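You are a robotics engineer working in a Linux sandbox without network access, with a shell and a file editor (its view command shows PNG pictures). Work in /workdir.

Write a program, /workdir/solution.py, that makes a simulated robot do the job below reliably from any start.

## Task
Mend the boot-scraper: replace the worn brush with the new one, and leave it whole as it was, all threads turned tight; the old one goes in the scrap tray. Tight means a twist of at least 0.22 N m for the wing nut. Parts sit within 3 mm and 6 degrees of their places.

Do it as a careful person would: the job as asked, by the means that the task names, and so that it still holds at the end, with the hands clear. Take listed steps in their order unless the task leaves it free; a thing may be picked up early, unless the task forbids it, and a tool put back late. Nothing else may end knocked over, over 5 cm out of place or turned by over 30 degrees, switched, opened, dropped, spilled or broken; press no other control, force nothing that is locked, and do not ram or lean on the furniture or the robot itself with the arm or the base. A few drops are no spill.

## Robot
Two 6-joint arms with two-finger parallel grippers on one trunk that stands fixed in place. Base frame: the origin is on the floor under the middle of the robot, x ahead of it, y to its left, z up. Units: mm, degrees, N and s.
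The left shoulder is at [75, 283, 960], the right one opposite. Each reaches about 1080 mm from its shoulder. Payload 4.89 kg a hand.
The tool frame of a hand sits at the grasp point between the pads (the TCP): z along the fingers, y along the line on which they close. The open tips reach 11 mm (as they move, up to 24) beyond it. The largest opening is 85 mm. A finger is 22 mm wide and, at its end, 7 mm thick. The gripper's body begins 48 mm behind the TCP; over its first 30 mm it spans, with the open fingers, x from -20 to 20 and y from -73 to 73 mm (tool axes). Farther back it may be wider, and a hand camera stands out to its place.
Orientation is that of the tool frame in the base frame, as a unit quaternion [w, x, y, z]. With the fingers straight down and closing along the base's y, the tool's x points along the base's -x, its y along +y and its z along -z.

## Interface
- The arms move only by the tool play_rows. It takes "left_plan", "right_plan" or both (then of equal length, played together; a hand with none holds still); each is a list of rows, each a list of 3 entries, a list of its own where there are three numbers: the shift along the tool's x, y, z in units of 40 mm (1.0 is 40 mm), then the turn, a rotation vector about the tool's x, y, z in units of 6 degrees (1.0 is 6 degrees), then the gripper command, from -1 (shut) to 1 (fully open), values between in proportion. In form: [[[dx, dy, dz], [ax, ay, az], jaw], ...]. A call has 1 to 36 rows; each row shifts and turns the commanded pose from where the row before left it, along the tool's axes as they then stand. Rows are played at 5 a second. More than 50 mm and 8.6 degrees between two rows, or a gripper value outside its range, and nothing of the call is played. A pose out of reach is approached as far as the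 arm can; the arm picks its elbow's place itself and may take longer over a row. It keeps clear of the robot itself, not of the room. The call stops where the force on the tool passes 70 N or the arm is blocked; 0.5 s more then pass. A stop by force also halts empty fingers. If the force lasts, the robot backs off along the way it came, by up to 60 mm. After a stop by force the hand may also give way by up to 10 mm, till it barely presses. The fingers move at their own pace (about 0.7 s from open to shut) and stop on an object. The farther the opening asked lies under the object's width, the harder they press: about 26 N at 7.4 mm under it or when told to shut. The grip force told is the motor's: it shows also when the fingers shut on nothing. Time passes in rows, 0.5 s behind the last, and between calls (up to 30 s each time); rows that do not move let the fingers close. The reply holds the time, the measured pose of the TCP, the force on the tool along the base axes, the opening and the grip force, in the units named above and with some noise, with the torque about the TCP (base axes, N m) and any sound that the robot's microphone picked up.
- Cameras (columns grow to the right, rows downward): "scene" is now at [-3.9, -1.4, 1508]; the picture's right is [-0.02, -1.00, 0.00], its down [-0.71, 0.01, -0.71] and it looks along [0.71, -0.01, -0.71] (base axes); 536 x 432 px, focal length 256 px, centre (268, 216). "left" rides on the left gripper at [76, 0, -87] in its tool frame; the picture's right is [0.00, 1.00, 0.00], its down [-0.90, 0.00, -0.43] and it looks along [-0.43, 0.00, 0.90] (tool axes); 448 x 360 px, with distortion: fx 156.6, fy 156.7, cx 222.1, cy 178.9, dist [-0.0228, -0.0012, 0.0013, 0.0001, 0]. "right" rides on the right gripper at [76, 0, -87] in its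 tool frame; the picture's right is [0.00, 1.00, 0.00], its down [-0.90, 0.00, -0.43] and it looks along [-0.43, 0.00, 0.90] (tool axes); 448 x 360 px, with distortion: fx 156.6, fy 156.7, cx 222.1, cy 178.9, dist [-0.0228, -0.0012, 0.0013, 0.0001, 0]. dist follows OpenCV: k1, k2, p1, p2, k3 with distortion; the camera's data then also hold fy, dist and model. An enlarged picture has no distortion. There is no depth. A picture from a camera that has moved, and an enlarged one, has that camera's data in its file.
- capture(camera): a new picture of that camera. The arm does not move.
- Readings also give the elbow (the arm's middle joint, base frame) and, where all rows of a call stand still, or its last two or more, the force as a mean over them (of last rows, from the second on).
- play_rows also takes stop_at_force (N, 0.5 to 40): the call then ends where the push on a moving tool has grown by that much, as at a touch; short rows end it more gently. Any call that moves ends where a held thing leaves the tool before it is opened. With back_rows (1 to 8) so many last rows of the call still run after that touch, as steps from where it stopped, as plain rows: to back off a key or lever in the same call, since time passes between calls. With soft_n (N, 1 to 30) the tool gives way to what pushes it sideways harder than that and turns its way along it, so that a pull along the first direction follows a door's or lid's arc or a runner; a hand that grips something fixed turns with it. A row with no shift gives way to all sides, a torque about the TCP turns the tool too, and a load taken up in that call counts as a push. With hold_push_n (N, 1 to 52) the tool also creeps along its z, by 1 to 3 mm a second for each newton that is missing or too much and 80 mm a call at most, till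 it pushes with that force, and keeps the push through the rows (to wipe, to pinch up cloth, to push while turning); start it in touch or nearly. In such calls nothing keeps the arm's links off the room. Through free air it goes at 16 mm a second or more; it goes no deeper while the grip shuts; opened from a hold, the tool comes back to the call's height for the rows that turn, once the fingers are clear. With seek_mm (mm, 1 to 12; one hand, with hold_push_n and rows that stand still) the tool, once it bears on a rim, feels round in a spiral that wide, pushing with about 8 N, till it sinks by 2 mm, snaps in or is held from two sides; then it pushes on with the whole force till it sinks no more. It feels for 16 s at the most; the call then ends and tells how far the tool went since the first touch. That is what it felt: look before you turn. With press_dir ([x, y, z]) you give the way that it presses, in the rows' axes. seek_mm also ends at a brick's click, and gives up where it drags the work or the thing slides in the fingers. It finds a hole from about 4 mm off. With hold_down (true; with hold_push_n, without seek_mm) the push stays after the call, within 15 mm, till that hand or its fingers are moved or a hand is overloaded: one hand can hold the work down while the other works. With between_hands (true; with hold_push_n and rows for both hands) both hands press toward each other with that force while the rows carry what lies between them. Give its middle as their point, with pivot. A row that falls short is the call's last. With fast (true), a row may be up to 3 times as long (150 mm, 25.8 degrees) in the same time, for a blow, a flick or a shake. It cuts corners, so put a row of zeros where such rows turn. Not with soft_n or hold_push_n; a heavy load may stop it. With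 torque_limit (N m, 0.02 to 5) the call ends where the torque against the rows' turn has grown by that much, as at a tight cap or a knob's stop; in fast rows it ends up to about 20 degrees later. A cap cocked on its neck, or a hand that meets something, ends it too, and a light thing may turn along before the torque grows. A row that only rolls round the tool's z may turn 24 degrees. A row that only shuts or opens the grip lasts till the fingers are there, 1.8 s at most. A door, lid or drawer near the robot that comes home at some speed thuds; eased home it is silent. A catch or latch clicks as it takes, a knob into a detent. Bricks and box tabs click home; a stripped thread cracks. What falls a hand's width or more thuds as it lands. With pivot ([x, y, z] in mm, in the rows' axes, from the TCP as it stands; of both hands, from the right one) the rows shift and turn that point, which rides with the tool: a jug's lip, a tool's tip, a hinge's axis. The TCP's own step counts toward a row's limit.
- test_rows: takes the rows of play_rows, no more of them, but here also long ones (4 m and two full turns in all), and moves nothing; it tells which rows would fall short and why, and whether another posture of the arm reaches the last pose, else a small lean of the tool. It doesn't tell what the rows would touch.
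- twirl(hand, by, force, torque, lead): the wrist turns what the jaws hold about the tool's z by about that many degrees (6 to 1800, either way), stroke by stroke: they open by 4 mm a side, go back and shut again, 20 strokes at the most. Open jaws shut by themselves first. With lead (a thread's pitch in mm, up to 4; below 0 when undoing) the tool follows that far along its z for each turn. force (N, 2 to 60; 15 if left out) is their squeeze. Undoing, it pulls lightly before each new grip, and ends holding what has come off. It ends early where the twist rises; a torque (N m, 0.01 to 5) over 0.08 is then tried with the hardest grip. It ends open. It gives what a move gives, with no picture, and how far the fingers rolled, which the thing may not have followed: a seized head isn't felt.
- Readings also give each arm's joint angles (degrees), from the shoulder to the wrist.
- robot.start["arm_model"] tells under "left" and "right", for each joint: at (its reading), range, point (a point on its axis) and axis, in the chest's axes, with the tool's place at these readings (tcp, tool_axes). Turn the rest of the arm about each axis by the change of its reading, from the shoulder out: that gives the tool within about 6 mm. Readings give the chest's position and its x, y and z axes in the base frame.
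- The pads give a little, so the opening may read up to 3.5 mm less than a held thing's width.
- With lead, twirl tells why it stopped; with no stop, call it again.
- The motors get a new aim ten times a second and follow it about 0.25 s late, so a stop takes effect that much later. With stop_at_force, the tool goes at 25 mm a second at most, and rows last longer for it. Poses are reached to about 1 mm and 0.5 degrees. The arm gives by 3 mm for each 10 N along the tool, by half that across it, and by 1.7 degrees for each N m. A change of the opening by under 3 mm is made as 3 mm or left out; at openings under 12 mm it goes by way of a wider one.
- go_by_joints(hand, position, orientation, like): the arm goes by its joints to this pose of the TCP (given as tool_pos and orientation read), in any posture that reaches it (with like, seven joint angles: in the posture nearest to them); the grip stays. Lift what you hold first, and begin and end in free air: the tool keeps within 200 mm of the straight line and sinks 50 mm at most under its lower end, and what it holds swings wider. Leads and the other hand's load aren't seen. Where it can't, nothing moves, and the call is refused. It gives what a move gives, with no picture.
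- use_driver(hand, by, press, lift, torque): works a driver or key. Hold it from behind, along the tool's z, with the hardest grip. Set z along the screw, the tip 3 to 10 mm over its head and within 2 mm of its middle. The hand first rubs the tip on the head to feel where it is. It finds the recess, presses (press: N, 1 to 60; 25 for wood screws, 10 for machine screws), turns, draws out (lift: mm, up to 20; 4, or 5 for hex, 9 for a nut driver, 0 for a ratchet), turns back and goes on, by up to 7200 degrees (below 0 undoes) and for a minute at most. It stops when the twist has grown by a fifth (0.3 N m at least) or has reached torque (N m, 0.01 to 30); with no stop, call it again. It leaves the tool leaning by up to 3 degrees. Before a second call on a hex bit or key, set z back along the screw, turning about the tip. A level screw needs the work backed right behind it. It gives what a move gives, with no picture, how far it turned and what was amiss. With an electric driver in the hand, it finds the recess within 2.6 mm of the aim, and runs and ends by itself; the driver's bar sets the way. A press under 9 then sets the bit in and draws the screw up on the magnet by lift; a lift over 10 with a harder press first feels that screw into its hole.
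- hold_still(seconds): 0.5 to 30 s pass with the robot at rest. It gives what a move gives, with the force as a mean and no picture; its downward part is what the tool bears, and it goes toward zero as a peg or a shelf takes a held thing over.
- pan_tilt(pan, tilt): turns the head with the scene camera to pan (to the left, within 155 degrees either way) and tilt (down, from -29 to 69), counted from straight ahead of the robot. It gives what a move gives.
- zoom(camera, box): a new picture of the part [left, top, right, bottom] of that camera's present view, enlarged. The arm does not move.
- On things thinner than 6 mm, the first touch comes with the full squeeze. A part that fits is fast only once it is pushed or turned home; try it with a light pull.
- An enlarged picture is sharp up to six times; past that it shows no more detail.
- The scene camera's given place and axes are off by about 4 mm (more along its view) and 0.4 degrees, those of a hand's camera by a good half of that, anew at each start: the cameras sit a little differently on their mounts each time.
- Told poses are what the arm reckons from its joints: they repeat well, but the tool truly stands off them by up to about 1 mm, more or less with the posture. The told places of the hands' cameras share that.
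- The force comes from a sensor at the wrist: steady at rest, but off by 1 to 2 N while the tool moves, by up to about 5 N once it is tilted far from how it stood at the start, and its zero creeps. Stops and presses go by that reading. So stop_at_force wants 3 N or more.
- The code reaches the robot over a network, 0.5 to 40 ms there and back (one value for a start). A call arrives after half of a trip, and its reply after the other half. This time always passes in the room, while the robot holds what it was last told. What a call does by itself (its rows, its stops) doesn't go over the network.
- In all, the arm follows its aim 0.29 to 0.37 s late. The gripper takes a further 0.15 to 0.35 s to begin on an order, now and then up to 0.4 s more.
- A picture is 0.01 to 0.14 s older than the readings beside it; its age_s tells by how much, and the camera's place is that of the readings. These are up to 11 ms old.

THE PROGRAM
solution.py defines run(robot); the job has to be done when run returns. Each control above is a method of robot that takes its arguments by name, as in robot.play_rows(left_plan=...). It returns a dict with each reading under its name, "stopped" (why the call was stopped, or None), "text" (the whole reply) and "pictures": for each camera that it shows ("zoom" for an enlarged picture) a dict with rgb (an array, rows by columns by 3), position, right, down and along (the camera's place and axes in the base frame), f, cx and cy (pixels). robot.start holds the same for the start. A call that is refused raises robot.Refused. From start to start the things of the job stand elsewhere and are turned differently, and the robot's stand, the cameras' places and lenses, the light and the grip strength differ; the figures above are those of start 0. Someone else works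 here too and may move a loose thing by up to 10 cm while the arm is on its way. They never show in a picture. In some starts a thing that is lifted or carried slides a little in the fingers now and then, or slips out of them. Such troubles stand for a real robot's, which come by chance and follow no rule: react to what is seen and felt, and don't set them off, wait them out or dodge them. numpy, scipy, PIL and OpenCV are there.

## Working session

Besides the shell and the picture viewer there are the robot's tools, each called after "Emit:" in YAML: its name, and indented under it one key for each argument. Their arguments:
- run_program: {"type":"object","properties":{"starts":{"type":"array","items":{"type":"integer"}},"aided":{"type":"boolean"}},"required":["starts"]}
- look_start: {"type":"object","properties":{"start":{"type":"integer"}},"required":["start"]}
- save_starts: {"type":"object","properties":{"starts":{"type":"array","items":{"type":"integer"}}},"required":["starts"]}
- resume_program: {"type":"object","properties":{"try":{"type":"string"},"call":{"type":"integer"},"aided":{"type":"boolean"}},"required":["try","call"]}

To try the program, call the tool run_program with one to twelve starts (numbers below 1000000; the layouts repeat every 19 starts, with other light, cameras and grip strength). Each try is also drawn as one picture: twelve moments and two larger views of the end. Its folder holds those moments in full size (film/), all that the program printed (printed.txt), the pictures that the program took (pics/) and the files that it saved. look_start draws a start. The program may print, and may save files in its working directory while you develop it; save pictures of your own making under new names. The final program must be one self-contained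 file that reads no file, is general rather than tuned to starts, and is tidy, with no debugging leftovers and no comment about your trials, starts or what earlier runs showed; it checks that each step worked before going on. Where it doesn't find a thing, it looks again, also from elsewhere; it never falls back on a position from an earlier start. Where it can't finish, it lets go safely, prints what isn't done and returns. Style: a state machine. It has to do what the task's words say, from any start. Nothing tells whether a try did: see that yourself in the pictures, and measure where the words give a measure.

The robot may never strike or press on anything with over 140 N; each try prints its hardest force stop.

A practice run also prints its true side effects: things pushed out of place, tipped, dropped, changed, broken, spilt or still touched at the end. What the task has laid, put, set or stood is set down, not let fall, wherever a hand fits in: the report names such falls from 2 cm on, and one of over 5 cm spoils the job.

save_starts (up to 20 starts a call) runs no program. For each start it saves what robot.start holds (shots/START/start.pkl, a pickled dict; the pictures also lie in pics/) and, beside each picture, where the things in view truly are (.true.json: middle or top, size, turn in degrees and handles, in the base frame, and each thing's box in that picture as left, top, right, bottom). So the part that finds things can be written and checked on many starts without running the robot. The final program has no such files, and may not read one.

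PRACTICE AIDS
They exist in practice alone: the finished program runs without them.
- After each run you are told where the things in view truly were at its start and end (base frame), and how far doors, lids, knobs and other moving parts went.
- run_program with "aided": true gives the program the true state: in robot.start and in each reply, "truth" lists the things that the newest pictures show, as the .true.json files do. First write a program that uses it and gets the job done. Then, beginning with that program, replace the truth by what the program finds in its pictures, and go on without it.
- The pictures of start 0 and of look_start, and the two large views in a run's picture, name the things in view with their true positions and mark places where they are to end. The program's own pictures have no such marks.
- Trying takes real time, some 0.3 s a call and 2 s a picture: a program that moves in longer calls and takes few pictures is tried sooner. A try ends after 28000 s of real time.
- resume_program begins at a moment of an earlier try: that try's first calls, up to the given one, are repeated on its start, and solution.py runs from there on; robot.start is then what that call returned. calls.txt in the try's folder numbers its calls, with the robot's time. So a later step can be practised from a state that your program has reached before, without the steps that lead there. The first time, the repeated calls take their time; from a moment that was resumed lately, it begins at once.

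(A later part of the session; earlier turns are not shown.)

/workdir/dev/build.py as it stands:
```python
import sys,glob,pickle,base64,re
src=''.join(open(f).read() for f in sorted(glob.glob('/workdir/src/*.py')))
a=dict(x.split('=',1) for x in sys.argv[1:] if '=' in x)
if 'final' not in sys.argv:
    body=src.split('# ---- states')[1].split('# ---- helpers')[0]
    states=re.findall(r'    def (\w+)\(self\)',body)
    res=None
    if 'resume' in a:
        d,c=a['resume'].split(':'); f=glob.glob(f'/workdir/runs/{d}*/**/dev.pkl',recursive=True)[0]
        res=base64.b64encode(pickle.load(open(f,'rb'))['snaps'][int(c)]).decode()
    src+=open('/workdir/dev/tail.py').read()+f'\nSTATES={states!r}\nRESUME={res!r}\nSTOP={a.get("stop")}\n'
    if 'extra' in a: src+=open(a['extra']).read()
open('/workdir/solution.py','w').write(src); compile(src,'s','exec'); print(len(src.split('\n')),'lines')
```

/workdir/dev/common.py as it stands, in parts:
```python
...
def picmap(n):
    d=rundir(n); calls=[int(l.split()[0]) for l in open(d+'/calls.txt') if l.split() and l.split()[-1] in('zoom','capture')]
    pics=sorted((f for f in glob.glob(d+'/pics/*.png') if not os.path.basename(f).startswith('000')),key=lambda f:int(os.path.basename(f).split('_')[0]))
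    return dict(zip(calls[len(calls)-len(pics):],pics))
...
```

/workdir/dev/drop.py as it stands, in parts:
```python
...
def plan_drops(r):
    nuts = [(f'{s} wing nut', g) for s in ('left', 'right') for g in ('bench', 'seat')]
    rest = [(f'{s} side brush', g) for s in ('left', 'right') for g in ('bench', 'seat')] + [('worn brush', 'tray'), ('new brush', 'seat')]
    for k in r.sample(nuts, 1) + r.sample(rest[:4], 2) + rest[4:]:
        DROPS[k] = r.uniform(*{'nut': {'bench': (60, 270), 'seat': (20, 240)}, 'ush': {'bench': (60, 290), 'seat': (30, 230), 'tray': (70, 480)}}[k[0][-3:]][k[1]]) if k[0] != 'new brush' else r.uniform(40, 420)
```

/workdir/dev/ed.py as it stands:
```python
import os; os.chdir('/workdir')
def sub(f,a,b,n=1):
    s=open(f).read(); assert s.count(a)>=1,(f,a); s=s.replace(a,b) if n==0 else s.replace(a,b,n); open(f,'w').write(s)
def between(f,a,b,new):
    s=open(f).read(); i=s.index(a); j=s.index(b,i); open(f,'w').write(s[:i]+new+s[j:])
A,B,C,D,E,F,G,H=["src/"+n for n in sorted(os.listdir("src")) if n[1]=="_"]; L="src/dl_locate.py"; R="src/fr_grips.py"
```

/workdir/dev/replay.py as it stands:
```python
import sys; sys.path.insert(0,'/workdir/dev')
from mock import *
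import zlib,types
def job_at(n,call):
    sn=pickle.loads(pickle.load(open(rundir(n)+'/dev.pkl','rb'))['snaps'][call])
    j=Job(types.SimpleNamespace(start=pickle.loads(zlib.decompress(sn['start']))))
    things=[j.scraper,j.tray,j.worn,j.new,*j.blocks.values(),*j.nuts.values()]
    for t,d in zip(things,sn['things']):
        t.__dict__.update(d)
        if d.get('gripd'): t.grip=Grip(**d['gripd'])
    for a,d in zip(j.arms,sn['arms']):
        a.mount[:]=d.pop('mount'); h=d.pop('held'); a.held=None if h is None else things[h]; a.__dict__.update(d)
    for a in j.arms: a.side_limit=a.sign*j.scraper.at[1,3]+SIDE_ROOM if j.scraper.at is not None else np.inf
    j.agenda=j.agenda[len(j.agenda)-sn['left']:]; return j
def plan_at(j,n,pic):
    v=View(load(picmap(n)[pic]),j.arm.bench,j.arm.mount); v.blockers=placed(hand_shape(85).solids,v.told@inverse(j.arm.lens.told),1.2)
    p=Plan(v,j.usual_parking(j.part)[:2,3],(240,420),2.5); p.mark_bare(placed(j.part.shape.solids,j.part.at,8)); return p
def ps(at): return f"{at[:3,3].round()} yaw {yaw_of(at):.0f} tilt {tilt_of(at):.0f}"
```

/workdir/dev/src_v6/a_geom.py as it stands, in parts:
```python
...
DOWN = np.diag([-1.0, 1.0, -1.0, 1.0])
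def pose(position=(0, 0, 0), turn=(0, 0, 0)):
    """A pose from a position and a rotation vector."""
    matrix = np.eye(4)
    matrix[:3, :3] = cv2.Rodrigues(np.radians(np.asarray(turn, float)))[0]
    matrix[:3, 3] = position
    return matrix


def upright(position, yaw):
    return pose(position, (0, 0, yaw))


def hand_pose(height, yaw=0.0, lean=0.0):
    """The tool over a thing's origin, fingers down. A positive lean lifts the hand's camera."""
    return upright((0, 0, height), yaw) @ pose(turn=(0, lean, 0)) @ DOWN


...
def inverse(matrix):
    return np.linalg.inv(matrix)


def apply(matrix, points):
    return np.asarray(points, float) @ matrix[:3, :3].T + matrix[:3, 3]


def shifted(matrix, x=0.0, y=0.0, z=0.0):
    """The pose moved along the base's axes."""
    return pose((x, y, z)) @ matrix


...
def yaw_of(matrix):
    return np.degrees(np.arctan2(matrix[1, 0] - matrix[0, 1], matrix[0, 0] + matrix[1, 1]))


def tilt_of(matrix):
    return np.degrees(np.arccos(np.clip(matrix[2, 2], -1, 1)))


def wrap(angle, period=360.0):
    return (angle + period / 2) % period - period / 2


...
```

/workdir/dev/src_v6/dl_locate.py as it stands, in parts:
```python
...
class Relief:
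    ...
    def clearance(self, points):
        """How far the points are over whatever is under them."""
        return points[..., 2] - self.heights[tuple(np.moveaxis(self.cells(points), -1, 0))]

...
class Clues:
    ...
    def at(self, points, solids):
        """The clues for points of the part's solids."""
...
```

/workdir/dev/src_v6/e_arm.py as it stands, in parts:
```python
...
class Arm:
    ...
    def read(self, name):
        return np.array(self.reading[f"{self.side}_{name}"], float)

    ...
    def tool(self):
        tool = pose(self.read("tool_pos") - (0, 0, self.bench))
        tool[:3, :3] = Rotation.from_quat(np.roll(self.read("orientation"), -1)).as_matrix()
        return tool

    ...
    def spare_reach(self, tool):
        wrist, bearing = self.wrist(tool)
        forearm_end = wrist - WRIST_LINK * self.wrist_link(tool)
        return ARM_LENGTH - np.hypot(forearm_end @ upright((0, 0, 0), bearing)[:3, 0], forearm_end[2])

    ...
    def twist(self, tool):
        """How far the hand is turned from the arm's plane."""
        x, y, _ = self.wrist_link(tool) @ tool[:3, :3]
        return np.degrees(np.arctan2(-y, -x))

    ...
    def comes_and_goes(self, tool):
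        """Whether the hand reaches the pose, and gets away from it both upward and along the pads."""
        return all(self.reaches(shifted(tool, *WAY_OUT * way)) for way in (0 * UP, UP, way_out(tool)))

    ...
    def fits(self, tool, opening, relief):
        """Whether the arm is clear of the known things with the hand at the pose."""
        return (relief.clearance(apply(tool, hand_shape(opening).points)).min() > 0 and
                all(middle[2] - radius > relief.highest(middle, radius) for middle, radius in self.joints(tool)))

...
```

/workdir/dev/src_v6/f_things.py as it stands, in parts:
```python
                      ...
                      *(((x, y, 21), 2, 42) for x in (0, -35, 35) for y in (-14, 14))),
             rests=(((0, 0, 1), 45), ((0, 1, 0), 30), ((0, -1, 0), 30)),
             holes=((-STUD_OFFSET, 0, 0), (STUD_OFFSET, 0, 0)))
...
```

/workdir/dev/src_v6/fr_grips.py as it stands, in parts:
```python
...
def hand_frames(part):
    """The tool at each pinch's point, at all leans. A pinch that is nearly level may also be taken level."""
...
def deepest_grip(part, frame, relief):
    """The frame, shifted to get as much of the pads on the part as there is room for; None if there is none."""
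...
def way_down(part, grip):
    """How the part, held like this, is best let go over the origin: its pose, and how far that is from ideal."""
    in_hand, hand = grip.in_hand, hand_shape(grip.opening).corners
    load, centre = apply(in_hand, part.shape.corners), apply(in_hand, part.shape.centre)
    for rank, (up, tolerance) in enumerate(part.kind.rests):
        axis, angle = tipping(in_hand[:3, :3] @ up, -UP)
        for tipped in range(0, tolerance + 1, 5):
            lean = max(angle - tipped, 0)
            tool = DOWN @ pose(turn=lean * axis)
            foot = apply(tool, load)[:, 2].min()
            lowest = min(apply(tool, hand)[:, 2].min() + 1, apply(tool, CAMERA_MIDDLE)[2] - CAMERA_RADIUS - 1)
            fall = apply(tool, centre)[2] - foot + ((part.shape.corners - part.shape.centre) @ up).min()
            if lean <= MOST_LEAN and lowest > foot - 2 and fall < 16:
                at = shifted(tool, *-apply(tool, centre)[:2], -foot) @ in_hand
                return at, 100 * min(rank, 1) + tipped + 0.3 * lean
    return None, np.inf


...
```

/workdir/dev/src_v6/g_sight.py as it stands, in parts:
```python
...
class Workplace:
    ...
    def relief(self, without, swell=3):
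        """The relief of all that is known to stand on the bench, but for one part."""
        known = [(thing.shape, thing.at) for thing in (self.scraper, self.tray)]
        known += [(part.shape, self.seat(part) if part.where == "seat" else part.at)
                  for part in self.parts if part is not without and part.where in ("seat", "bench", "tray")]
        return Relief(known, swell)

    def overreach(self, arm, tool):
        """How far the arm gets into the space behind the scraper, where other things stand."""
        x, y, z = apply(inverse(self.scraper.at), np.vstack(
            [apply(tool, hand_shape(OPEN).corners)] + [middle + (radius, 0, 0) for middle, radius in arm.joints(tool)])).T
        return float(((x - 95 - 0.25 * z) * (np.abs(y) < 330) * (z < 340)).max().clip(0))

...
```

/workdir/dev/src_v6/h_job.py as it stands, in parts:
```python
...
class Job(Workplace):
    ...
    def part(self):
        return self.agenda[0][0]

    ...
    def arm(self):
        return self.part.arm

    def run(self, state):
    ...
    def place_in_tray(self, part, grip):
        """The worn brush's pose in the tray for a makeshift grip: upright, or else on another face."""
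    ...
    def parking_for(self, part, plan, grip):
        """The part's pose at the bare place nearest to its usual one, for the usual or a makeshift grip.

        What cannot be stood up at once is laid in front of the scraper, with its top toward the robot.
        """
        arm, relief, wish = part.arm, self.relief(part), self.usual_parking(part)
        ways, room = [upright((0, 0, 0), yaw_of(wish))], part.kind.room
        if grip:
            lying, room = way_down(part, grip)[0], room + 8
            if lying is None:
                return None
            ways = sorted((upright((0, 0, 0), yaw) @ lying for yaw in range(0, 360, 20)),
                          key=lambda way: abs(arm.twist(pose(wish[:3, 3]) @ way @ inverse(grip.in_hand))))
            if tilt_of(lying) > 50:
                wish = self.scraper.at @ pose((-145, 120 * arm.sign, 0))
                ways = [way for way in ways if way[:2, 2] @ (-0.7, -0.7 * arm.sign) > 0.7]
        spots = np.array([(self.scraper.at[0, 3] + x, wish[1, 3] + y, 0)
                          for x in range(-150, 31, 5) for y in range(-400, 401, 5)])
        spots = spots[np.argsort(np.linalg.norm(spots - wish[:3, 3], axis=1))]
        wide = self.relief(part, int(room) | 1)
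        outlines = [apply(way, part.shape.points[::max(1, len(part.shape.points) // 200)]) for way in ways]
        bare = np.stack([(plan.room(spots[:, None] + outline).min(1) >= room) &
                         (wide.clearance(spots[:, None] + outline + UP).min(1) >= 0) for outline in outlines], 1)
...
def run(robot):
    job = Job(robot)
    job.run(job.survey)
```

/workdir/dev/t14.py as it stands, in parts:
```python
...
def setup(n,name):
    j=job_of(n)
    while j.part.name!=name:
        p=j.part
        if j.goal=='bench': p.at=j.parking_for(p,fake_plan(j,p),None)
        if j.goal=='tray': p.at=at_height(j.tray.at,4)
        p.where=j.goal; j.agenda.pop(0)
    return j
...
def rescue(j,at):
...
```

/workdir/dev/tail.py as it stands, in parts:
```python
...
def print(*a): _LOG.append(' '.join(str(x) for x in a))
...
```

```bash
cd /workdir && cat > dev/t25.py <<'E'
import sys,glob,re,pickle; sys.path.insert(0,'/workdir/dev')
from replay import *
for f in sorted(glob.glob('runs/0[12][0-9]_start*/log.txt')):
    n=f.split('/')[1]
    if n<'018': continue
    L=open(f).read().split('\n')
    for i,l in enumerate(L):
        m=re.match(r'(\w+): the (\w+ brush) left the fingers',l)
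        if m and m.group(2) in('worn brush','new brush'):
            calls=[(re.match(r'STATE (\w+) call (\d+)',x)) for x in L[i:]]; calls=[(c.group(1),int(c.group(2))) for c in calls if c]
            try:
                j0=job_at(n,calls[0][1]); k=[a for a,(s,c) in enumerate(calls) if s=='search'][0]; j1=job_at(n,calls[k+1][1])
            except Exception as e: print(n,'?',repr(e)[:60]); continue
            S=inverse(j0.scraper.at); a=S@j0.part.at; b=S@j1.part.at
            print(n,m.group(1),m.group(2),'X',j0.scraper.at[:2,3].round(),'made' if 'DROP' in L[i-1] else 'REAL','from',a[:3,3].round(),round(wrap(yaw_of(a),180)),'to',apply(b,j1.part.shape.centre).round(),'tilt',round(tilt_of(b)))
E
OMP_NUM_THREADS=1 python3 dev/t25.py
```

```text
018_start10 ? IndexError('list index out of range')
018_start10 ? IndexError('list index out of range')
018_start13 ? IndexError('list index out of range')
018_start14 ? IndexError('list index out of range')
018_start7 ? IndexError('list index out of range')
018_start7 ? IndexError('list index out of range')
018_start8 ? IndexError('list index out of range')
018_start9 ? IndexError('list index out of range')
018_start9 ? IndexError('list index out of range')
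020_start16 lay_down worn brush X [ 786. -101.] made from [ 19. 275. 116.] -90 to [ 49. 426.  40.] tilt 10
020_start16 put_on new brush X [ 786. -101.] made from [ -3. -75. 116.] 90 to [-25. -23.  61.] tilt 44
020_start17 lay_down worn brush X [786.  -1.] made from [ 12. 161. 114.] 90 to [  9. 246.  77.] tilt 26
021_start17 put_on new brush X [785.  -1.] made from [ -4. -97. 116.] 90 to [-15.  -9.  78.] tilt 29
021_start19 lay_down worn brush X [785. 101.] made from [  1.  14. 115.] -90 to [  6.  14. 122.] tilt 16
021_start20 pick_up worn brush X [784. -49.] made from [  0.   0. 115.] 90 to [-0.  1. 34.] tilt 0
021_start20 put_on new brush X [784. -49.] REAL from [ 109. -257.  108.] -89 to [  92. -259.   21.] tilt 0
022_start22 lay_down worn brush X [884.  49.] made from [  8. 155. 114.] 90 to [ -3. 246.  80.] tilt 28
022_start22 put_on new brush X [885.  49.] made from [ -20. -402.   99.] -20 to [ -20. -401.   21.] tilt 0
022_start23 lay_down worn brush X [685.   0.] made from [ 25. 303.  94.] 0 to [ 25. 303.  25.] tilt 0
022_start23 put_on new brush X [684.  -0.] made from [ -4. -91. 116.] -90 to [-15. -11.  86.] tilt 26
022_start23 set_right new brush X [684.  -0.] REAL from [ -20. -306.  194.] 9 to [ -14. -299.   21.] tilt 0
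022_start24 pick_up worn brush X [736. -99.] made from [ 1. -1. 95.] -90 to [-0. -0. 34.] tilt 1
022_start24 put_on new brush X [736. -99.] made from [ -44. -274.   89.] -12 to [ -27. -233.   21.] tilt 0
022_start25 lay_down worn brush X [ 785. -100.] made from [ 23. 291. 116.] -90 to [ 22. 345.  50.] tilt 1
022_start25 put_on new brush X [ 785. -100.] made from [  -5. -170.  115.] 90 to [  16. -342.   21.] tilt 0
022_start25 slide_down new brush X [ 785. -100.] REAL from [ 1.  0. 70.] 90 to [ 0. -0. 34.] tilt 0
022_start26 pick_up worn brush X [686.  -1.] REAL from [ 1.  0. 56.] 90 to [-1. -1. 34.] tilt 1
022_start26 lay_down worn brush X [686.  -1.] made from [  2.  31. 114.] 90 to [-27.  22.  61.] tilt 46
022_start26 put_on new brush X [686.  -2.] made from [  -5. -134.  115.] -90 to [   7. -169.   76.] tilt 27
022_start27 lay_down worn brush X [784. -49.] made from [ 20. 281. 115.] -90 to [ 43. 302.  52.] tilt 2
022_start27 put_on new brush X [785. -51.] made from [  -4. -145.  115.] 90 to [ 151. -165.   21.] tilt 180
023_start28 lay_down worn brush X [735.   0.] made from [  7.  95. 115.] 90 to [111.  40.  27.] tilt 97
023_start28 put_on new brush X [735.  -0.] made from [  -4. -124.  115.] -90 to [ -57. -153.   66.] tilt 68
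023_start28 put_on new brush X [735.  -0.] REAL from [ -26. -408.   83.] -46 to [ -39. -417.   21.] tilt 0
023_start29 pick_up worn brush X [785. -50.] made from [ 0. -0. 87.] -90 to [-0. -0. 33.] tilt 0
023_start29 put_on new brush X [785. -50.] made from [ -41. -347.   42.] -29 to [ -46. -356.   21.] tilt 0
023_start30 lay_down worn brush X [835. 100.] made from [  8. 115. 114.] 90 to [127. 108.  21.] tilt 180
023_start31 pick_up worn brush X [686. -50.] made from [-1.  0. 90.] 90 to [-1. -0. 35.] tilt 3
023_start31 put_on new brush X [685. -50.] REAL from [ -46. -389.   92.] 33 to [ -46. -389.   21.] tilt 0
023_start31 put_on new brush X [685. -50.] made from [  -8. -294.  115.] -90 to [  -3. -291.   61.] tilt 19
023_start31 set_right new brush X [685. -50.] REAL from [ -21. -400.   45.] -20 to [ -26. -399.   21.] tilt 0
023_start32 lay_down worn brush X [736. 101.] made from [ 13. 167. 114.] -90 to [  5. 250.  81.] tilt 28
023_start32 put_on new brush X [736.  99.] made from [  -8. -265.  114.] -90 to [  -9. -266.   28.] tilt 3
023_start33 lay_down worn brush X [686. 100.] made from [ 21. 299.  80.] 0 to [ 21. 299.  26.] tilt 0
023_start33 put_on new brush X [686.  99.] made from [  -8. -309.  115.] -90 to [ -21. -320.   56.] tilt 17
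```

```bash
cd /workdir && cat > dev/t26.py <<'E'
import sys; sys.path.insert(0,'/workdir/dev')
from replay import *
j=job_at('023_start30',301); p=j.part; arm=p.arm; print(ps(p.at), ps(j.tray.at))
rel=j.relief(p)
n=0
for f in hand_frames(p):
    g=deepest_grip(p,f,rel)
    if g:
        n+=1; w=way_down(p,g)
        print('grip',ps(g.tool@DOWN),g.width,'down',w[1],'tray',j.place_in_tray(p,g) is not None,'over',round(j.overreach(arm,g.tool)))
print(n)
for lean in range(-60,61,12):
  for yaw in (90,-90):
    t=pose((962,208,30))@hand_pose(0,yaw,lean); print(yaw,lean,round(arm.spare_reach(t)),round(arm.twist(t)),arm.comes_and_goes(t),arm.fits(t,66,rel))
E
OMP_NUM_THREADS=1 python3 dev/t26.py | tail -70
```

```text
[962. 208.  42.] yaw -3 tilt 180 [857. 399.   0.] yaw -0 tilt 0
grip [962. 208.  30.] yaw -114 tilt 24 54 down inf tray False over 84
grip [961. 205.  35.] yaw -114 tilt 30 54 down inf tray False over 80
grip [961. 205.  35.] yaw -114 tilt 36 54 down inf tray False over 78
grip [962. 207.  38.] yaw -114 tilt 42 54 down inf tray False over 77
grip [960. 202.  42.] yaw -114 tilt 48 54 down inf tray False over 72
grip [960. 202.  44.] yaw -114 tilt 54 54 down inf tray False over 71
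grip [960. 202.  42.] yaw 66 tilt 48 54 down inf tray False over 72
grip [959. 200.  40.] yaw 66 tilt 42 54 down inf tray False over 73
grip [960. 202.  38.] yaw 66 tilt 36 54 down inf tray True over 76
grip [961. 205.  35.] yaw 66 tilt 30 54 down inf tray True over 80
grip [962. 208.  30.] yaw 66 tilt 24 54 down inf tray True over 84
grip [946. 172.  29.] yaw -114 tilt 18 54 down inf tray False over 70
grip [948. 176.  30.] yaw -114 tilt 24 54 down inf tray False over 70
grip [947. 173.  35.] yaw -114 tilt 30 54 down inf tray False over 66
grip [947. 173.  35.] yaw -114 tilt 36 54 down inf tray False over 64
grip [948. 175.  38.] yaw -114 tilt 42 54 down inf tray False over 63
grip [945. 170.  42.] yaw -114 tilt 48 54 down inf tray False over 58
grip [946. 170.  44.] yaw -114 tilt 54 54 down inf tray False over 56
grip [945. 170.  42.] yaw 66 tilt 48 54 down inf tray False over 58
grip [944. 168.  40.] yaw 66 tilt 42 54 down inf tray False over 59
grip [946. 170.  38.] yaw 66 tilt 36 54 down inf tray True over 62
grip [947. 173.  35.] yaw 66 tilt 30 54 down inf tray True over 66
grip [948. 176.  30.] yaw 66 tilt 24 54 down inf tray True over 70
grip [946. 172.  29.] yaw 66 tilt 18 54 down inf tray True over 70
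grip [975. 237.  35.] yaw -114 tilt 30 54 down inf tray False over 94
grip [975. 237.  35.] yaw -114 tilt 36 54 down inf tray False over 92
grip [976. 239.  38.] yaw -114 tilt 42 54 down inf tray False over 91
grip [974. 234.  42.] yaw -114 tilt 48 54 down inf tray False over 86
grip [974. 234.  44.] yaw -114 tilt 54 54 down inf tray False over 85
grip [974. 234.  42.] yaw 66 tilt 48 54 down inf tray False over 86
grip [973. 232.  39.] yaw 66 tilt 42 54 down inf tray True over 87
grip [974. 234.  38.] yaw 66 tilt 36 54 down inf tray True over 91
grip [975. 237.  35.] yaw 66 tilt 30 54 down inf tray True over 94
33
90 -60 -81 122 False False
-90 -60 21 -106 True False
90 -48 -62 113 False True
-90 -48 23 -100 True False
90 -36 -45 107 False True
-90 -36 22 -95 True False
90 -24 -29 102 False True
-90 -24 17 -91 True True
90 -12 -14 98 False True
-90 -12 9 -88 False True
90 0 -2 95 False True
-90 0 -2 -85 False True
90 12 9 92 False True
-90 12 -14 -82 False True
90 24 17 89 True True
-90 24 -29 -78 False True
90 36 22 85 True True
-90 36 -45 -73 False True
90 48 23 80 True True
-90 48 -62 -67 False True
90 60 21 74 True True
-90 60 -81 -58 False True
```

```bash
cd /workdir && python3 - <<'E'
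import sys; sys.path.insert(0,'dev')
from ed import *
sub(F,"rests=(((0, 0, 1), 45), ((0, 1, 0), 30), ((0, -1, 0), 30)),","rests=(((0, 0, 1), 45), ((0, 1, 0), 30), ((0, -1, 0), 30), ((0, 0, -1), 20)),")
sub(R,"for rank, (up, tolerance) in enumerate(part.kind.rests):","for up, tolerance in part.kind.rests:")
sub(R,"return at, 100 * min(rank, 1) + tipped + 0.3 * lean","return at, 100 * (1 - up[2]) + tipped + 0.3 * lean")
sub(H,"            if tilt_of(lying) > 50:\n","            if 50 < tilt_of(lying) < 150:\n")
sub(H,"What cannot be stood up at once is laid in front of the scraper, with its top toward the robot.","What has to go on its side first is laid in front of the scraper, with its top toward the robot.")
E
python3 dev/build.py >/dev/null; cat dev/t14.py; cat > dev/t22.py <<'E'
import sys; sys.path.insert(0,'/workdir/dev')
from t14 import *
def two(k):
    n,name,roll,x,y,yaw=k; j=setup(n,name); p=j.part
    at=j.scraper.at@upright((x,y,0),yaw)@pose(turn=(roll,0,0)); at=shifted(at,z=-apply(at,p.shape.corners)[:,2].min())
    if j.relief(p).clearance(apply(at,p.shape.points)).min()<-1: return f'{k} overlaps'
    return f"{k} X{j.scraper.at[:2,3].round()} "+' '.join(rescue(j,at))
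if __name__=='__main__':
  import multiprocessing as mp
  cases=[(n,name,roll,x,y,yaw) for n in (0,3,7,11,12) for name,roll,x,y,yaw in (('worn brush',180,92,15,90),('worn brush',180,127,108,66),('worn brush',90,111,40,80),('worn brush',180,-130,60,80),('new brush',180,-10,-330,50),('new brush',180,151,-165,70),('new brush',90,110,-100,90))]
  with mp.Pool(2) as p:
    for l in p.imap(two,cases): print(l,flush=True)
E
OMP_NUM_THREADS=1 timeout 550 python3 dev/t22.py | cut -c1-230
```

```text
import sys; sys.path.insert(0,'/workdir/dev')
from mock import *
TR=pickle.load(open('/workdir/dev/true018.pkl','rb'))
def setup(n,name):
    j=job_of(n)
    while j.part.name!=name:
        p=j.part
        if j.goal=='bench': p.at=j.parking_for(p,fake_plan(j,p),None)
        if j.goal=='tray': p.at=at_height(j.tray.at,4)
        p.where=j.goal; j.agenda.pop(0)
    return j
def settle(p,at):
    up=min((np.array(u,float) for u,_ in p.kind.rests),key=lambda u:-(at[:3,:3]@u)[2]); ax,an=tipping(at[:3,:3]@up,UP); c=apply(at,p.shape.centre)
    at=pose(c,ax*an)@pose(-c)@at; return shifted(at,z=-apply(at,p.shape.corners)[:,2].min())
def rescue(j,at):
    p=j.part; arm=p.arm; p.at=at; p.where='astray'; out=[]; o=j.scraper.at[:3,3]
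    for k in range(5):
        t=time.process_time()
        if j.grip_for(p,p.at) is not None: return out+['OK']
        grips=makeshift_grips(p,j.relief(p),lambda tool:j.overreach(arm,tool)); plan=fake_plan(j,p); t1=time.process_time()
        if not grips:
            tool,sh=way_to_draw(p,j.relief(p),o[0]-60)
            if tool is None: return out+['NO GRIP']
            out.append('draw%s'%sh[:2].round()); p.at=settle(p,shifted(p.at,*sh)); continue
        for i,g in enumerate(grips[:8]):
            at=j.parking_for(p,plan,g) if j.goal!='tray' else j.place_in_tray(p,g)
            if at is not None: break
        else: return out+['NO PLACE']
        out.append('[n%d i%d w%d c%d lean %d>%d tilt %d at %s ov%d %.0f+%.0fs]'%(len(grips),i,g.width,g.cost,tilt_of(g.tool@DOWN),tilt_of(at@inverse(g.in_hand)@DOWN),tilt_of(at),(at[:2,3]-o[:2]).astype(int),j.overreach(arm,g.tool),t1-t,time.process_time()-t1))
        if j.goal=='tray': p.at=at; return out+['TRAY' if j.in_tray(p) else 'NOT IN']
        p.at=settle(p,at)
    return out+['LOOP']
def one(k):
    n=int(k[0].split('start')[1]); j=setup(n,k[1]); at=TR[k]
    return ' '.join(map(str,(n,k[1],'tilt %d'%tilt_of(at),(at[:3,3]-j.scraper.at[:3,3]).astype(int),*rescue(j,at))))
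if __name__=='__main__':
  import multiprocessing as mp
  with mp.Pool(2) as p:
    for l in p.imap(one,list(TR)): print(l,flush=True)
  j=setup(3,'new brush'); print(rescue(j,j.new.at))
(0, 'worn brush', 180, 92, 15, 90) X[785. 100.] [n80 i0 w54 c7 lean 6>5 tilt 180 at [ 20 300] ov55 1+0s] TRAY
(0, 'worn brush', 180, 127, 108, 66) X[785. 100.] [n85 i0 w54 c19 lean 11>11 tilt 180 at [ 20 300] ov73 1+0s] TRAY
(0, 'worn brush', 90, 111, 40, 80) X[785. 100.] [n65 i0 w42 c15 lean 0>0 tilt 90 at [ 20 321] ov89 5+0s] TRAY
(0, 'worn brush', 180, -130, 60, 80) X[785. 100.] [n104 i0 w54 c7 lean 6>6 tilt 180 at [ 20 300] ov0 1+0s] TRAY
(0, 'new brush', 180, -10, -330, 50) X[785. 100.] [n102 i0 w54 c7 lean 6>59 tilt 119 at [ -45 -297] ov0 1+0s] [n47 i0 w42 c8 lean 6>65 tilt 25 at [ -25 -406] ov0 3+2s] OK
(0, 'new brush', 180, 151, -165, 70) X[785. 100.] [n46 i0 w54 c19 lean 11>65 tilt 114 at [ -42 -293] ov101 2+0s] [n43 i0 w42 c8 lean 6>65 tilt 25 at [ -25 -406] ov0 3+2s] OK
(0, 'new brush', 90, 110, -100, 90) X[785. 100.] [n34 i0 w42 c22 lean 18>18 tilt 90 at [-119 -273] ov94 4+0s] [n113 i0 w42 c8 lean 6>65 tilt 25 at [ -25 -406] ov0 7+1s] OK
(3, 'worn brush', 180, 92, 15, 90) X[885.  50.] draw[ -0. -35.] draw[ 0. 35.] draw[ -0. -35.] draw[18. 30.] draw[-18. -30.] LOOP
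(3, 'worn brush', 180, 127, 108, 66) X[885.  50.] draw[ -0. -35.] draw[ 0. 35.] draw[ -0. -35.] draw[ 9. 34.] draw[-18. -30.] LOOP
(3, 'worn brush', 90, 111, 40, 80) X[885.  50.] draw[-25. -25.] draw[ 9. 34.] draw[ -9. -34.] draw[ 0. 35.] draw[  9. -34.] LOOP
(3, 'worn brush', 180, -130, 60, 80) X[885.  50.] [n99 i0 w54 c7 lean 6>6 tilt 180 at [ 20 300] ov0 1+0s] TRAY
(3, 'new brush', 180, -10, -330, 50) X[885.  50.] [n82 i0 w54 c7 lean 6>60 tilt 119 at [ -46 -261] ov0 2+0s] [n79 i0 w42 c8 lean 6>65 tilt 25 at [ -25 -406] ov0 5+1s] OK
(3, 'new brush', 180, 151, -165, 70) X[885.  50.] [n6 i0 w54 c51 lean 42>42 tilt 179 at [ -20 -400] ov88 1+2s] [n40 i0 w54 c7 lean 6>59 tilt 119 at [ -45 -257] ov0 1+0s] [n40 i0 w42 c8 lean 6>65 tilt 25 at [ -25 -406] ov0 3+2s] OK
(3, 'new brush', 90, 110, -100, 90) X[885.  50.] NO GRIP
(7, 'worn brush', 180, 92, 15, 90) X[685.   0.] [n92 i0 w54 c7 lean 6>5 tilt 180 at [ 20 300] ov55 1+0s] TRAY
(7, 'worn brush', 180, 127, 108, 66) X[685.   0.] [n107 i0 w54 c19 lean 11>11 tilt 180 at [ 20 300] ov73 2+0s] TRAY
(7, 'worn brush', 90, 111, 40, 80) X[685.   0.] [n98 i0 w42 c17 lean 6>6 tilt 90 at [ 20 321] ov88 5+0s] TRAY
(7, 'worn brush', 180, -130, 60, 80) X[685.   0.] [n101 i0 w54 c7 lean 6>6 tilt 180 at [ 20 300] ov0 1+0s] TRAY
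(7, 'new brush', 180, -10, -330, 50) X[685.   0.] [n114 i0 w54 c7 lean 6>60 tilt 119 at [ -41 -271] ov0 2+0s] [n101 i0 w42 c5 lean 0>59 tilt 30 at [ -26 -408] ov0 6+1s] OK
(7, 'new brush', 180, 151, -165, 70) X[685.   0.] [n90 i0 w54 c19 lean 11>65 tilt 114 at [ -71 -308] ov101 1+0s] [n112 i0 w42 c8 lean 6>65 tilt 24 at [ -25 -406] ov0 6+2s] OK
(7, 'new brush', 90, 110, -100, 90) X[685.   0.] [n100 i0 w42 c8 lean 6>65 tilt 25 at [ -20 -391] ov92 6+2s] OK
(11, 'worn brush', 180, 92, 15, 90) X[835. 100.] [n50 i0 w54 c9 lean 11>11 tilt 180 at [ 20 300] ov56 1+0s] TRAY
(11, 'worn brush', 180, 127, 108, 66) X[835. 100.] [n33 i3 w54 c44 lean 36>35 tilt 180 at [ 20 300] ov62 1+0s] TRAY
(11, 'worn brush', 90, 111, 40, 80) X[835. 100.] draw[ -9. -34.] draw[-18. -30.] draw[18. 30.] draw[ -9. -34.] draw[ 9. 34.] LOOP
(11, 'worn brush', 180, -130, 60, 80) X[835. 100.] [n105 i0 w54 c7 lean 6>6 tilt 180 at [ 20 300] ov0 1+0s] TRAY
(11, 'new brush', 180, -10, -330, 50) X[835. 100.] [n90 i0 w54 c7 lean 6>59 tilt 119 at [ -45 -292] ov0 1+0s] [n41 i0 w42 c8 lean 6>65 tilt 25 at [ -25 -406] ov0 3+1s] OK
(11, 'new brush', 180, 151, -165, 70) X[835. 100.] [n28 i0 w54 c35 lean 29>29 tilt 180 at [ -20 -400] ov94 2+2s] [n102 i0 w54 c7 lean 6>59 tilt 119 at [ -46 -301] ov0 2+0s] [n81 i0 w42 c8 lean 6>65 tilt 25 at [ -25 -406] ov0 4+2s]
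(11, 'new brush', 90, 110, -100, 90) X[835. 100.] draw[-35.   0.] [n24 i0 w42 c29 lean 36>36 tilt 90 at [-119 -273] ov60 3+0s] [n113 i0 w42 c8 lean 6>65 tilt 25 at [ -25 -393] ov0 6+2s] OK
(12, 'worn brush', 180, 92, 15, 90) X[685. -50.] [n80 i0 w54 c9 lean 11>11 tilt 180 at [ 20 300] ov56 1+0s] TRAY
(12, 'worn brush', 180, 127, 108, 66) X[685. -50.] [n107 i0 w54 c19 lean 11>11 tilt 180 at [ 20 300] ov73 2+0s] TRAY
(12, 'worn brush', 90, 111, 40, 80) X[685. -50.] [n79 i0 w42 c17 lean 6>6 tilt 90 at [ 20 321] ov88 5+0s] TRAY
(12, 'worn brush', 180, -130, 60, 80) X[685. -50.] [n104 i0 w54 c7 lean 6>6 tilt 180 at [ 20 300] ov0 1+0s] TRAY
(12, 'new brush', 180, -10, -330, 50) X[685. -50.] [n107 i0 w54 c9 lean 11>59 tilt 119 at [ -45 -302] ov0 2+0s] [n83 i0 w42 c8 lean 6>65 tilt 25 at [ -25 -393] ov0 4+2s] OK
(12, 'new brush', 180, 151, -165, 70) X[685. -50.] [n98 i0 w54 c19 lean 11>65 tilt 114 at [ -71 -348] ov101 2+1s] [n99 i0 w42 c5 lean 0>59 tilt 29 at [ -26 -408] ov0 6+2s] OK
(12, 'new brush', 90, 110, -100, 90) X[685. -50.] [n112 i0 w42 c5 lean 0>59 tilt 30 at [ -20 -389] ov92 6+2s] OK
```

```bash
cd /workdir && grep -n "FIT.* gold q0.[5-9]" runs/023_start29/log.txt | head -4 | cut -c1-150; grep -n "FIT.* dark q0.[5-9]" runs/023_start29/log.txt | head -3 | cut -c1-150; cat dev/mont.py | head -20; ls runs/023_start29/pics | head -8; cat shots/0/pics/*scene.true.json 2>/dev/null | head -c 1500
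```

```text
184:FIT pic149 gold q0.72 [ 743.64 -397.68    0.  ] yaw 150.7 tilt 0.0 | T new brush [744.0, -397.0] z0.0 y-29.0 t0
535:FIT pic438 gold q0.94 [ 743.58 -397.23    0.  ] yaw 150.8 tilt 0.0 | T new brush [744.0, -397.0] z0.0 y-29.0 t0
541:FIT pic444 gold q0.97 [ 743.51 -397.24    0.36] yaw 150.8 tilt 0.3 | T new brush [744.0, -397.0] z0.0 y-29.0 t0
565:FIT pic458 gold q0.73 [ 738.88 -405.91    0.88] yaw 148.7 tilt 0.2 | T new brush [739.0, -406.0] z0.0 y-31.0 t0 mount [-1.94  0.5   4.63 -0.12  0.
473:FIT pic385 dark q0.66 [785.05 -49.84  12.83] yaw -90.0 tilt 0.1 | T worn brush [785.0, -50.0] z12.0 y-90.0 t0
494:FIT pic395 dark q0.69 [784.77 -50.09  12.43] yaw -90.1 tilt 0.4 | T worn brush [785.0, -50.0] z12.0 y-90.0 t0 mount [-0.35 -0.42  4.02 -0.05 -0.07
500:FIT pic407 dark q0.69 [785.1  -50.45  12.43] yaw -90.0 tilt 0.4 | T worn brush [785.0, -50.0] z12.0 y-90.0 t0
import sys
from PIL import Image, ImageDraw
out=sys.argv[1]; cols=int(sys.argv[2]); sc=float(sys.argv[3]); fs=sys.argv[4:]
ims=[Image.open(f).convert('RGB') for f in fs]
ims=[i.resize((int(i.width*sc),int(i.height*sc)),Image.LANCZOS) for i in ims]
w=max(i.width for i in ims);h=max(i.height for i in ims)
W=Image.new('RGB',(w*cols,h*((len(ims)+cols-1)//cols)))
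for k,i in enumerate(ims):
    ImageDraw.Draw(i).text((3,3),'/'.join(fs[k].split('/')[-3:]).replace('pics/',''),fill=(255,255,0))
    W.paste(i,((k%cols)*w,(k//cols)*h))
W.save(out)
000_left.json
000_left.png
000_right.json
000_right.png
000_scene.json
000_scene.png
003_scene.json
003_scene.png
{"time_s": 0.0, "things": [{"name": "new brush", "centre": [709.0, -288.0, 761.0], "size": [250.0, 54.0, 42.0], "yaw": 103.0, "tilt": 0, "foot_top_z": [740.0, 782.0], "box": [303, 211, 366, 235]}, {"name": "side brush", "centre": [785.0, 193.0, 805.0], "size": [63.0, 54.0, 70.0], "yaw": -90.0, "tilt": 0, "foot_top_z": [770.0, 840.0], "box": [207, 191, 225, 213]}, {"name": "side brush", "centre": [785.0, 7.0, 805.0], "size": [63.0, 54.0, 70.0], "yaw": 90.0, "tilt": 0, "foot_top_z": [770.0, 840.0], "box": [254, 191, 270, 212]}, {"name": "wing nut", "centre": [785.0, 205.0, 851.0], "size": [40.0, 16.0, 22.0], "yaw": -90.0, "tilt": 0, "foot_top_z": [840.0, 862.0], "box": [207, 191, 217, 197]}, {"name": "wing nut", "centre": [785.0, -5.0, 851.0], "size": [40.0, 16.0, 22.0], "yaw": -90.0, "tilt": 0, "foot_top_z": [840.0, 862.0], "box": [260, 191, 270, 196]}, {"name": "worn brush", "centre": [785.0, 100.0, 773.0], "size": [250.0, 54.0, 42.0], "yaw": -90.0, "tilt": 0, "foot_top_z": [752.0, 794.0], "box": [210, 200, 270, 215]}, {"name": "boots scrap", "top": [805.0, 400.0, 744.0], "size": [294.0, 104.0], "yaw": 0.0}, {"name": "scrap tray", "centre": [805.0, 400.0, 755.0], "size": [300.0, 110.0, 30.0], "yaw": 0.0, "tilt": 0, "foot_top_z": [740.0, 770.0], "box": [146, 184, 191, 237]}]}
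```

```bash
cd /workdir && python3 - <<'E'
import sys; sys.path.insert(0,'dev')
from common import *
pm=picmap('023_start29'); 
import subprocess
fs=[str(pm[k]) for k in (149,438,458,395)]
fs=[f if f.endswith('.png') else f+'.png' for f in fs]
print(fs)
subprocess.run(['python3','dev/mont.py','pics/m.png','2','1.3',*fs])
E
```

```text
['/workdir/runs/023_start29/pics/179_zoom.png', '/workdir/runs/023_start29/pics/489_zoom.png', '/workdir/runs/023_start29/pics/510_zoom.png', '/workdir/runs/023_start29/pics/444_zoom.png']
```

View /workdir/pics/m.png

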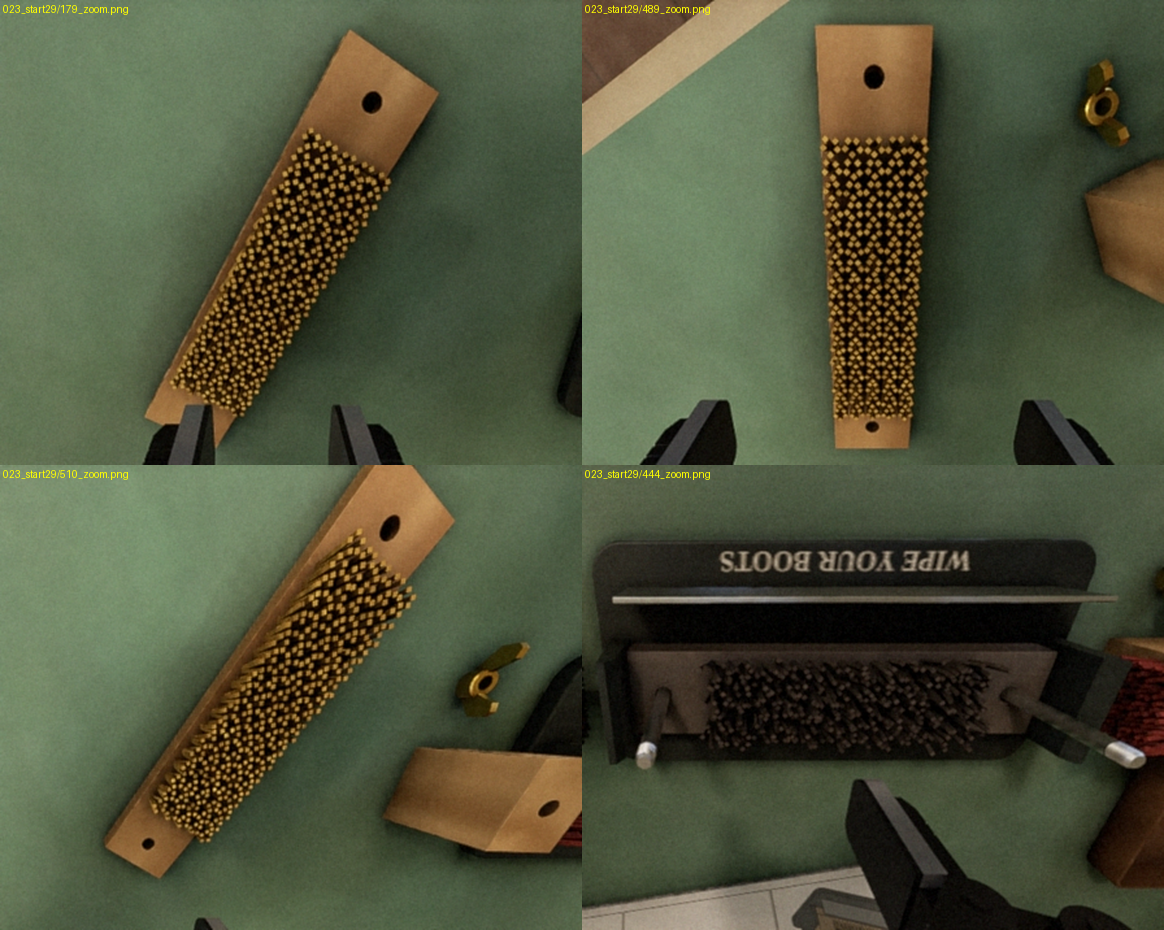

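```bash
cd /workdir && python3 dev/build.py final && awk 'length>120{print FILENAME":"FNR": "$0}' src/*.py; python3 - <<'E'
import ast,collections
s=open('/workdir/solution.py').read(); t=ast.parse(s)
use=collections.Counter(); defs=[]
for n in ast.walk(t):
    if isinstance(n,ast.Name):
        if isinstance(n.ctx,ast.Load): use[n.id]+=1
    elif isinstance(n,ast.Attribute):
        if isinstance(n.ctx,ast.Load): use[n.attr]+=1
        else: defs.append(n.attr)
    elif isinstance(n,(ast.FunctionDef,ast.ClassDef)): defs.append(n.name)
for n in t.body:
    if isinstance(n,ast.Assign):
        defs+=[x.id for x in ast.walk(n) if isinstance(x,ast.Name) and isinstance(x.ctx,ast.Store)]
    if isinstance(n,(ast.Import,ast.ImportFrom)): defs+=[a.asname or a.name for a in n.names]
print('unused',sorted({d for d in defs if not use[d]}))
for f in ast.walk(t):
    if isinstance(f,ast.FunctionDef):
        st={x.id for x in ast.walk(f) if isinstance(x,ast.Name) and isinstance(x.ctx,ast.Store)}|{a.arg for a in f.args.args}
        ld={x.id for x in ast.walk(f) if isinstance(x,ast.Name) and isinstance(x.ctx,ast.Load)}
        if st-ld-{'_','self'}: print(f.name,st-ld-{'_','self'})
E
```

```text
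2087 lines
src/b_models.py:168:     shape.solid("white", np.vstack([shape.circle((0, 0, -z), radius) for z, radius in ((0, 3.0), (1, 4.0), (length, 4.0))]))
src/dl_locate.py:11:         for hull in sorted((apply(at, hull) for shape, at in known for hull in shape.hulls), key=lambda h: h[:, 2].max()):
src/dl_locate.py:41:         odds = {colour: value[::2, ::2] for colour, value in colour_odds(view, 0.6 * shape.spacing * scale, pixels[bare]).items()}
src/dl_locate.py:93:             tried = turns * Rotation.from_rotvec(steps[0] * shape.radius / shape.girths), centres + 0.6 * shape.radius * steps[1]
src/e_arm.py:134:         return [self.row(move[:3, 3], turn_of(move)) for move in (inverse(a) @ b for a, b in zip([self.aim, *way], way))]
src/fr_grips.py:74:     rated = [(grip.cost + way_down(part, grip)[1] + 3 * overreach(grip.tool) + RANDOM.uniform(0, 6), grip) for grip in grips]
src/g_sight.py:54:             [apply(tool, hand_shape(OPEN).corners)] + [middle + (radius, 0, 0) for middle, radius in arm.joints(tool)])).T
src/g_sight.py:62:                 arm.travel(shifted(arm.tool, *((self.scraper.at[0, 3] - 80, y + arm.sign * 420, 200) - arm.tool[:3, 3])))
src/g_sight.py:154:         merits = matches + likeness_of(shape, Rotation.from_matrix(poses[:, :3, :3]), (poses @ [*shape.centre, 1])[:, :3],
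src/h_job.py:76:         if where in ("bench", "astray") and (self.hides_stud(self.part) or self.grip_for(self.part, self.part.at) is None):
src/h_job.py:373:         """Of the like ways in which the held part can lie at the place, the one that turns the hand nearest to `yaw`."""
src/h_job.py:489:         if self.overreach(arm, tool) or not (arm.comes_and_goes(tool) and arm.fits(shifted(tool, z=3), grip.opening, relief)):
src/h_job.py:566:             return arm.best_view([shifted(tool, y=aside) for aside in (0, -90, 90)], apply(tray.at, tray.shape.edges[:, :3]))
unused []
```

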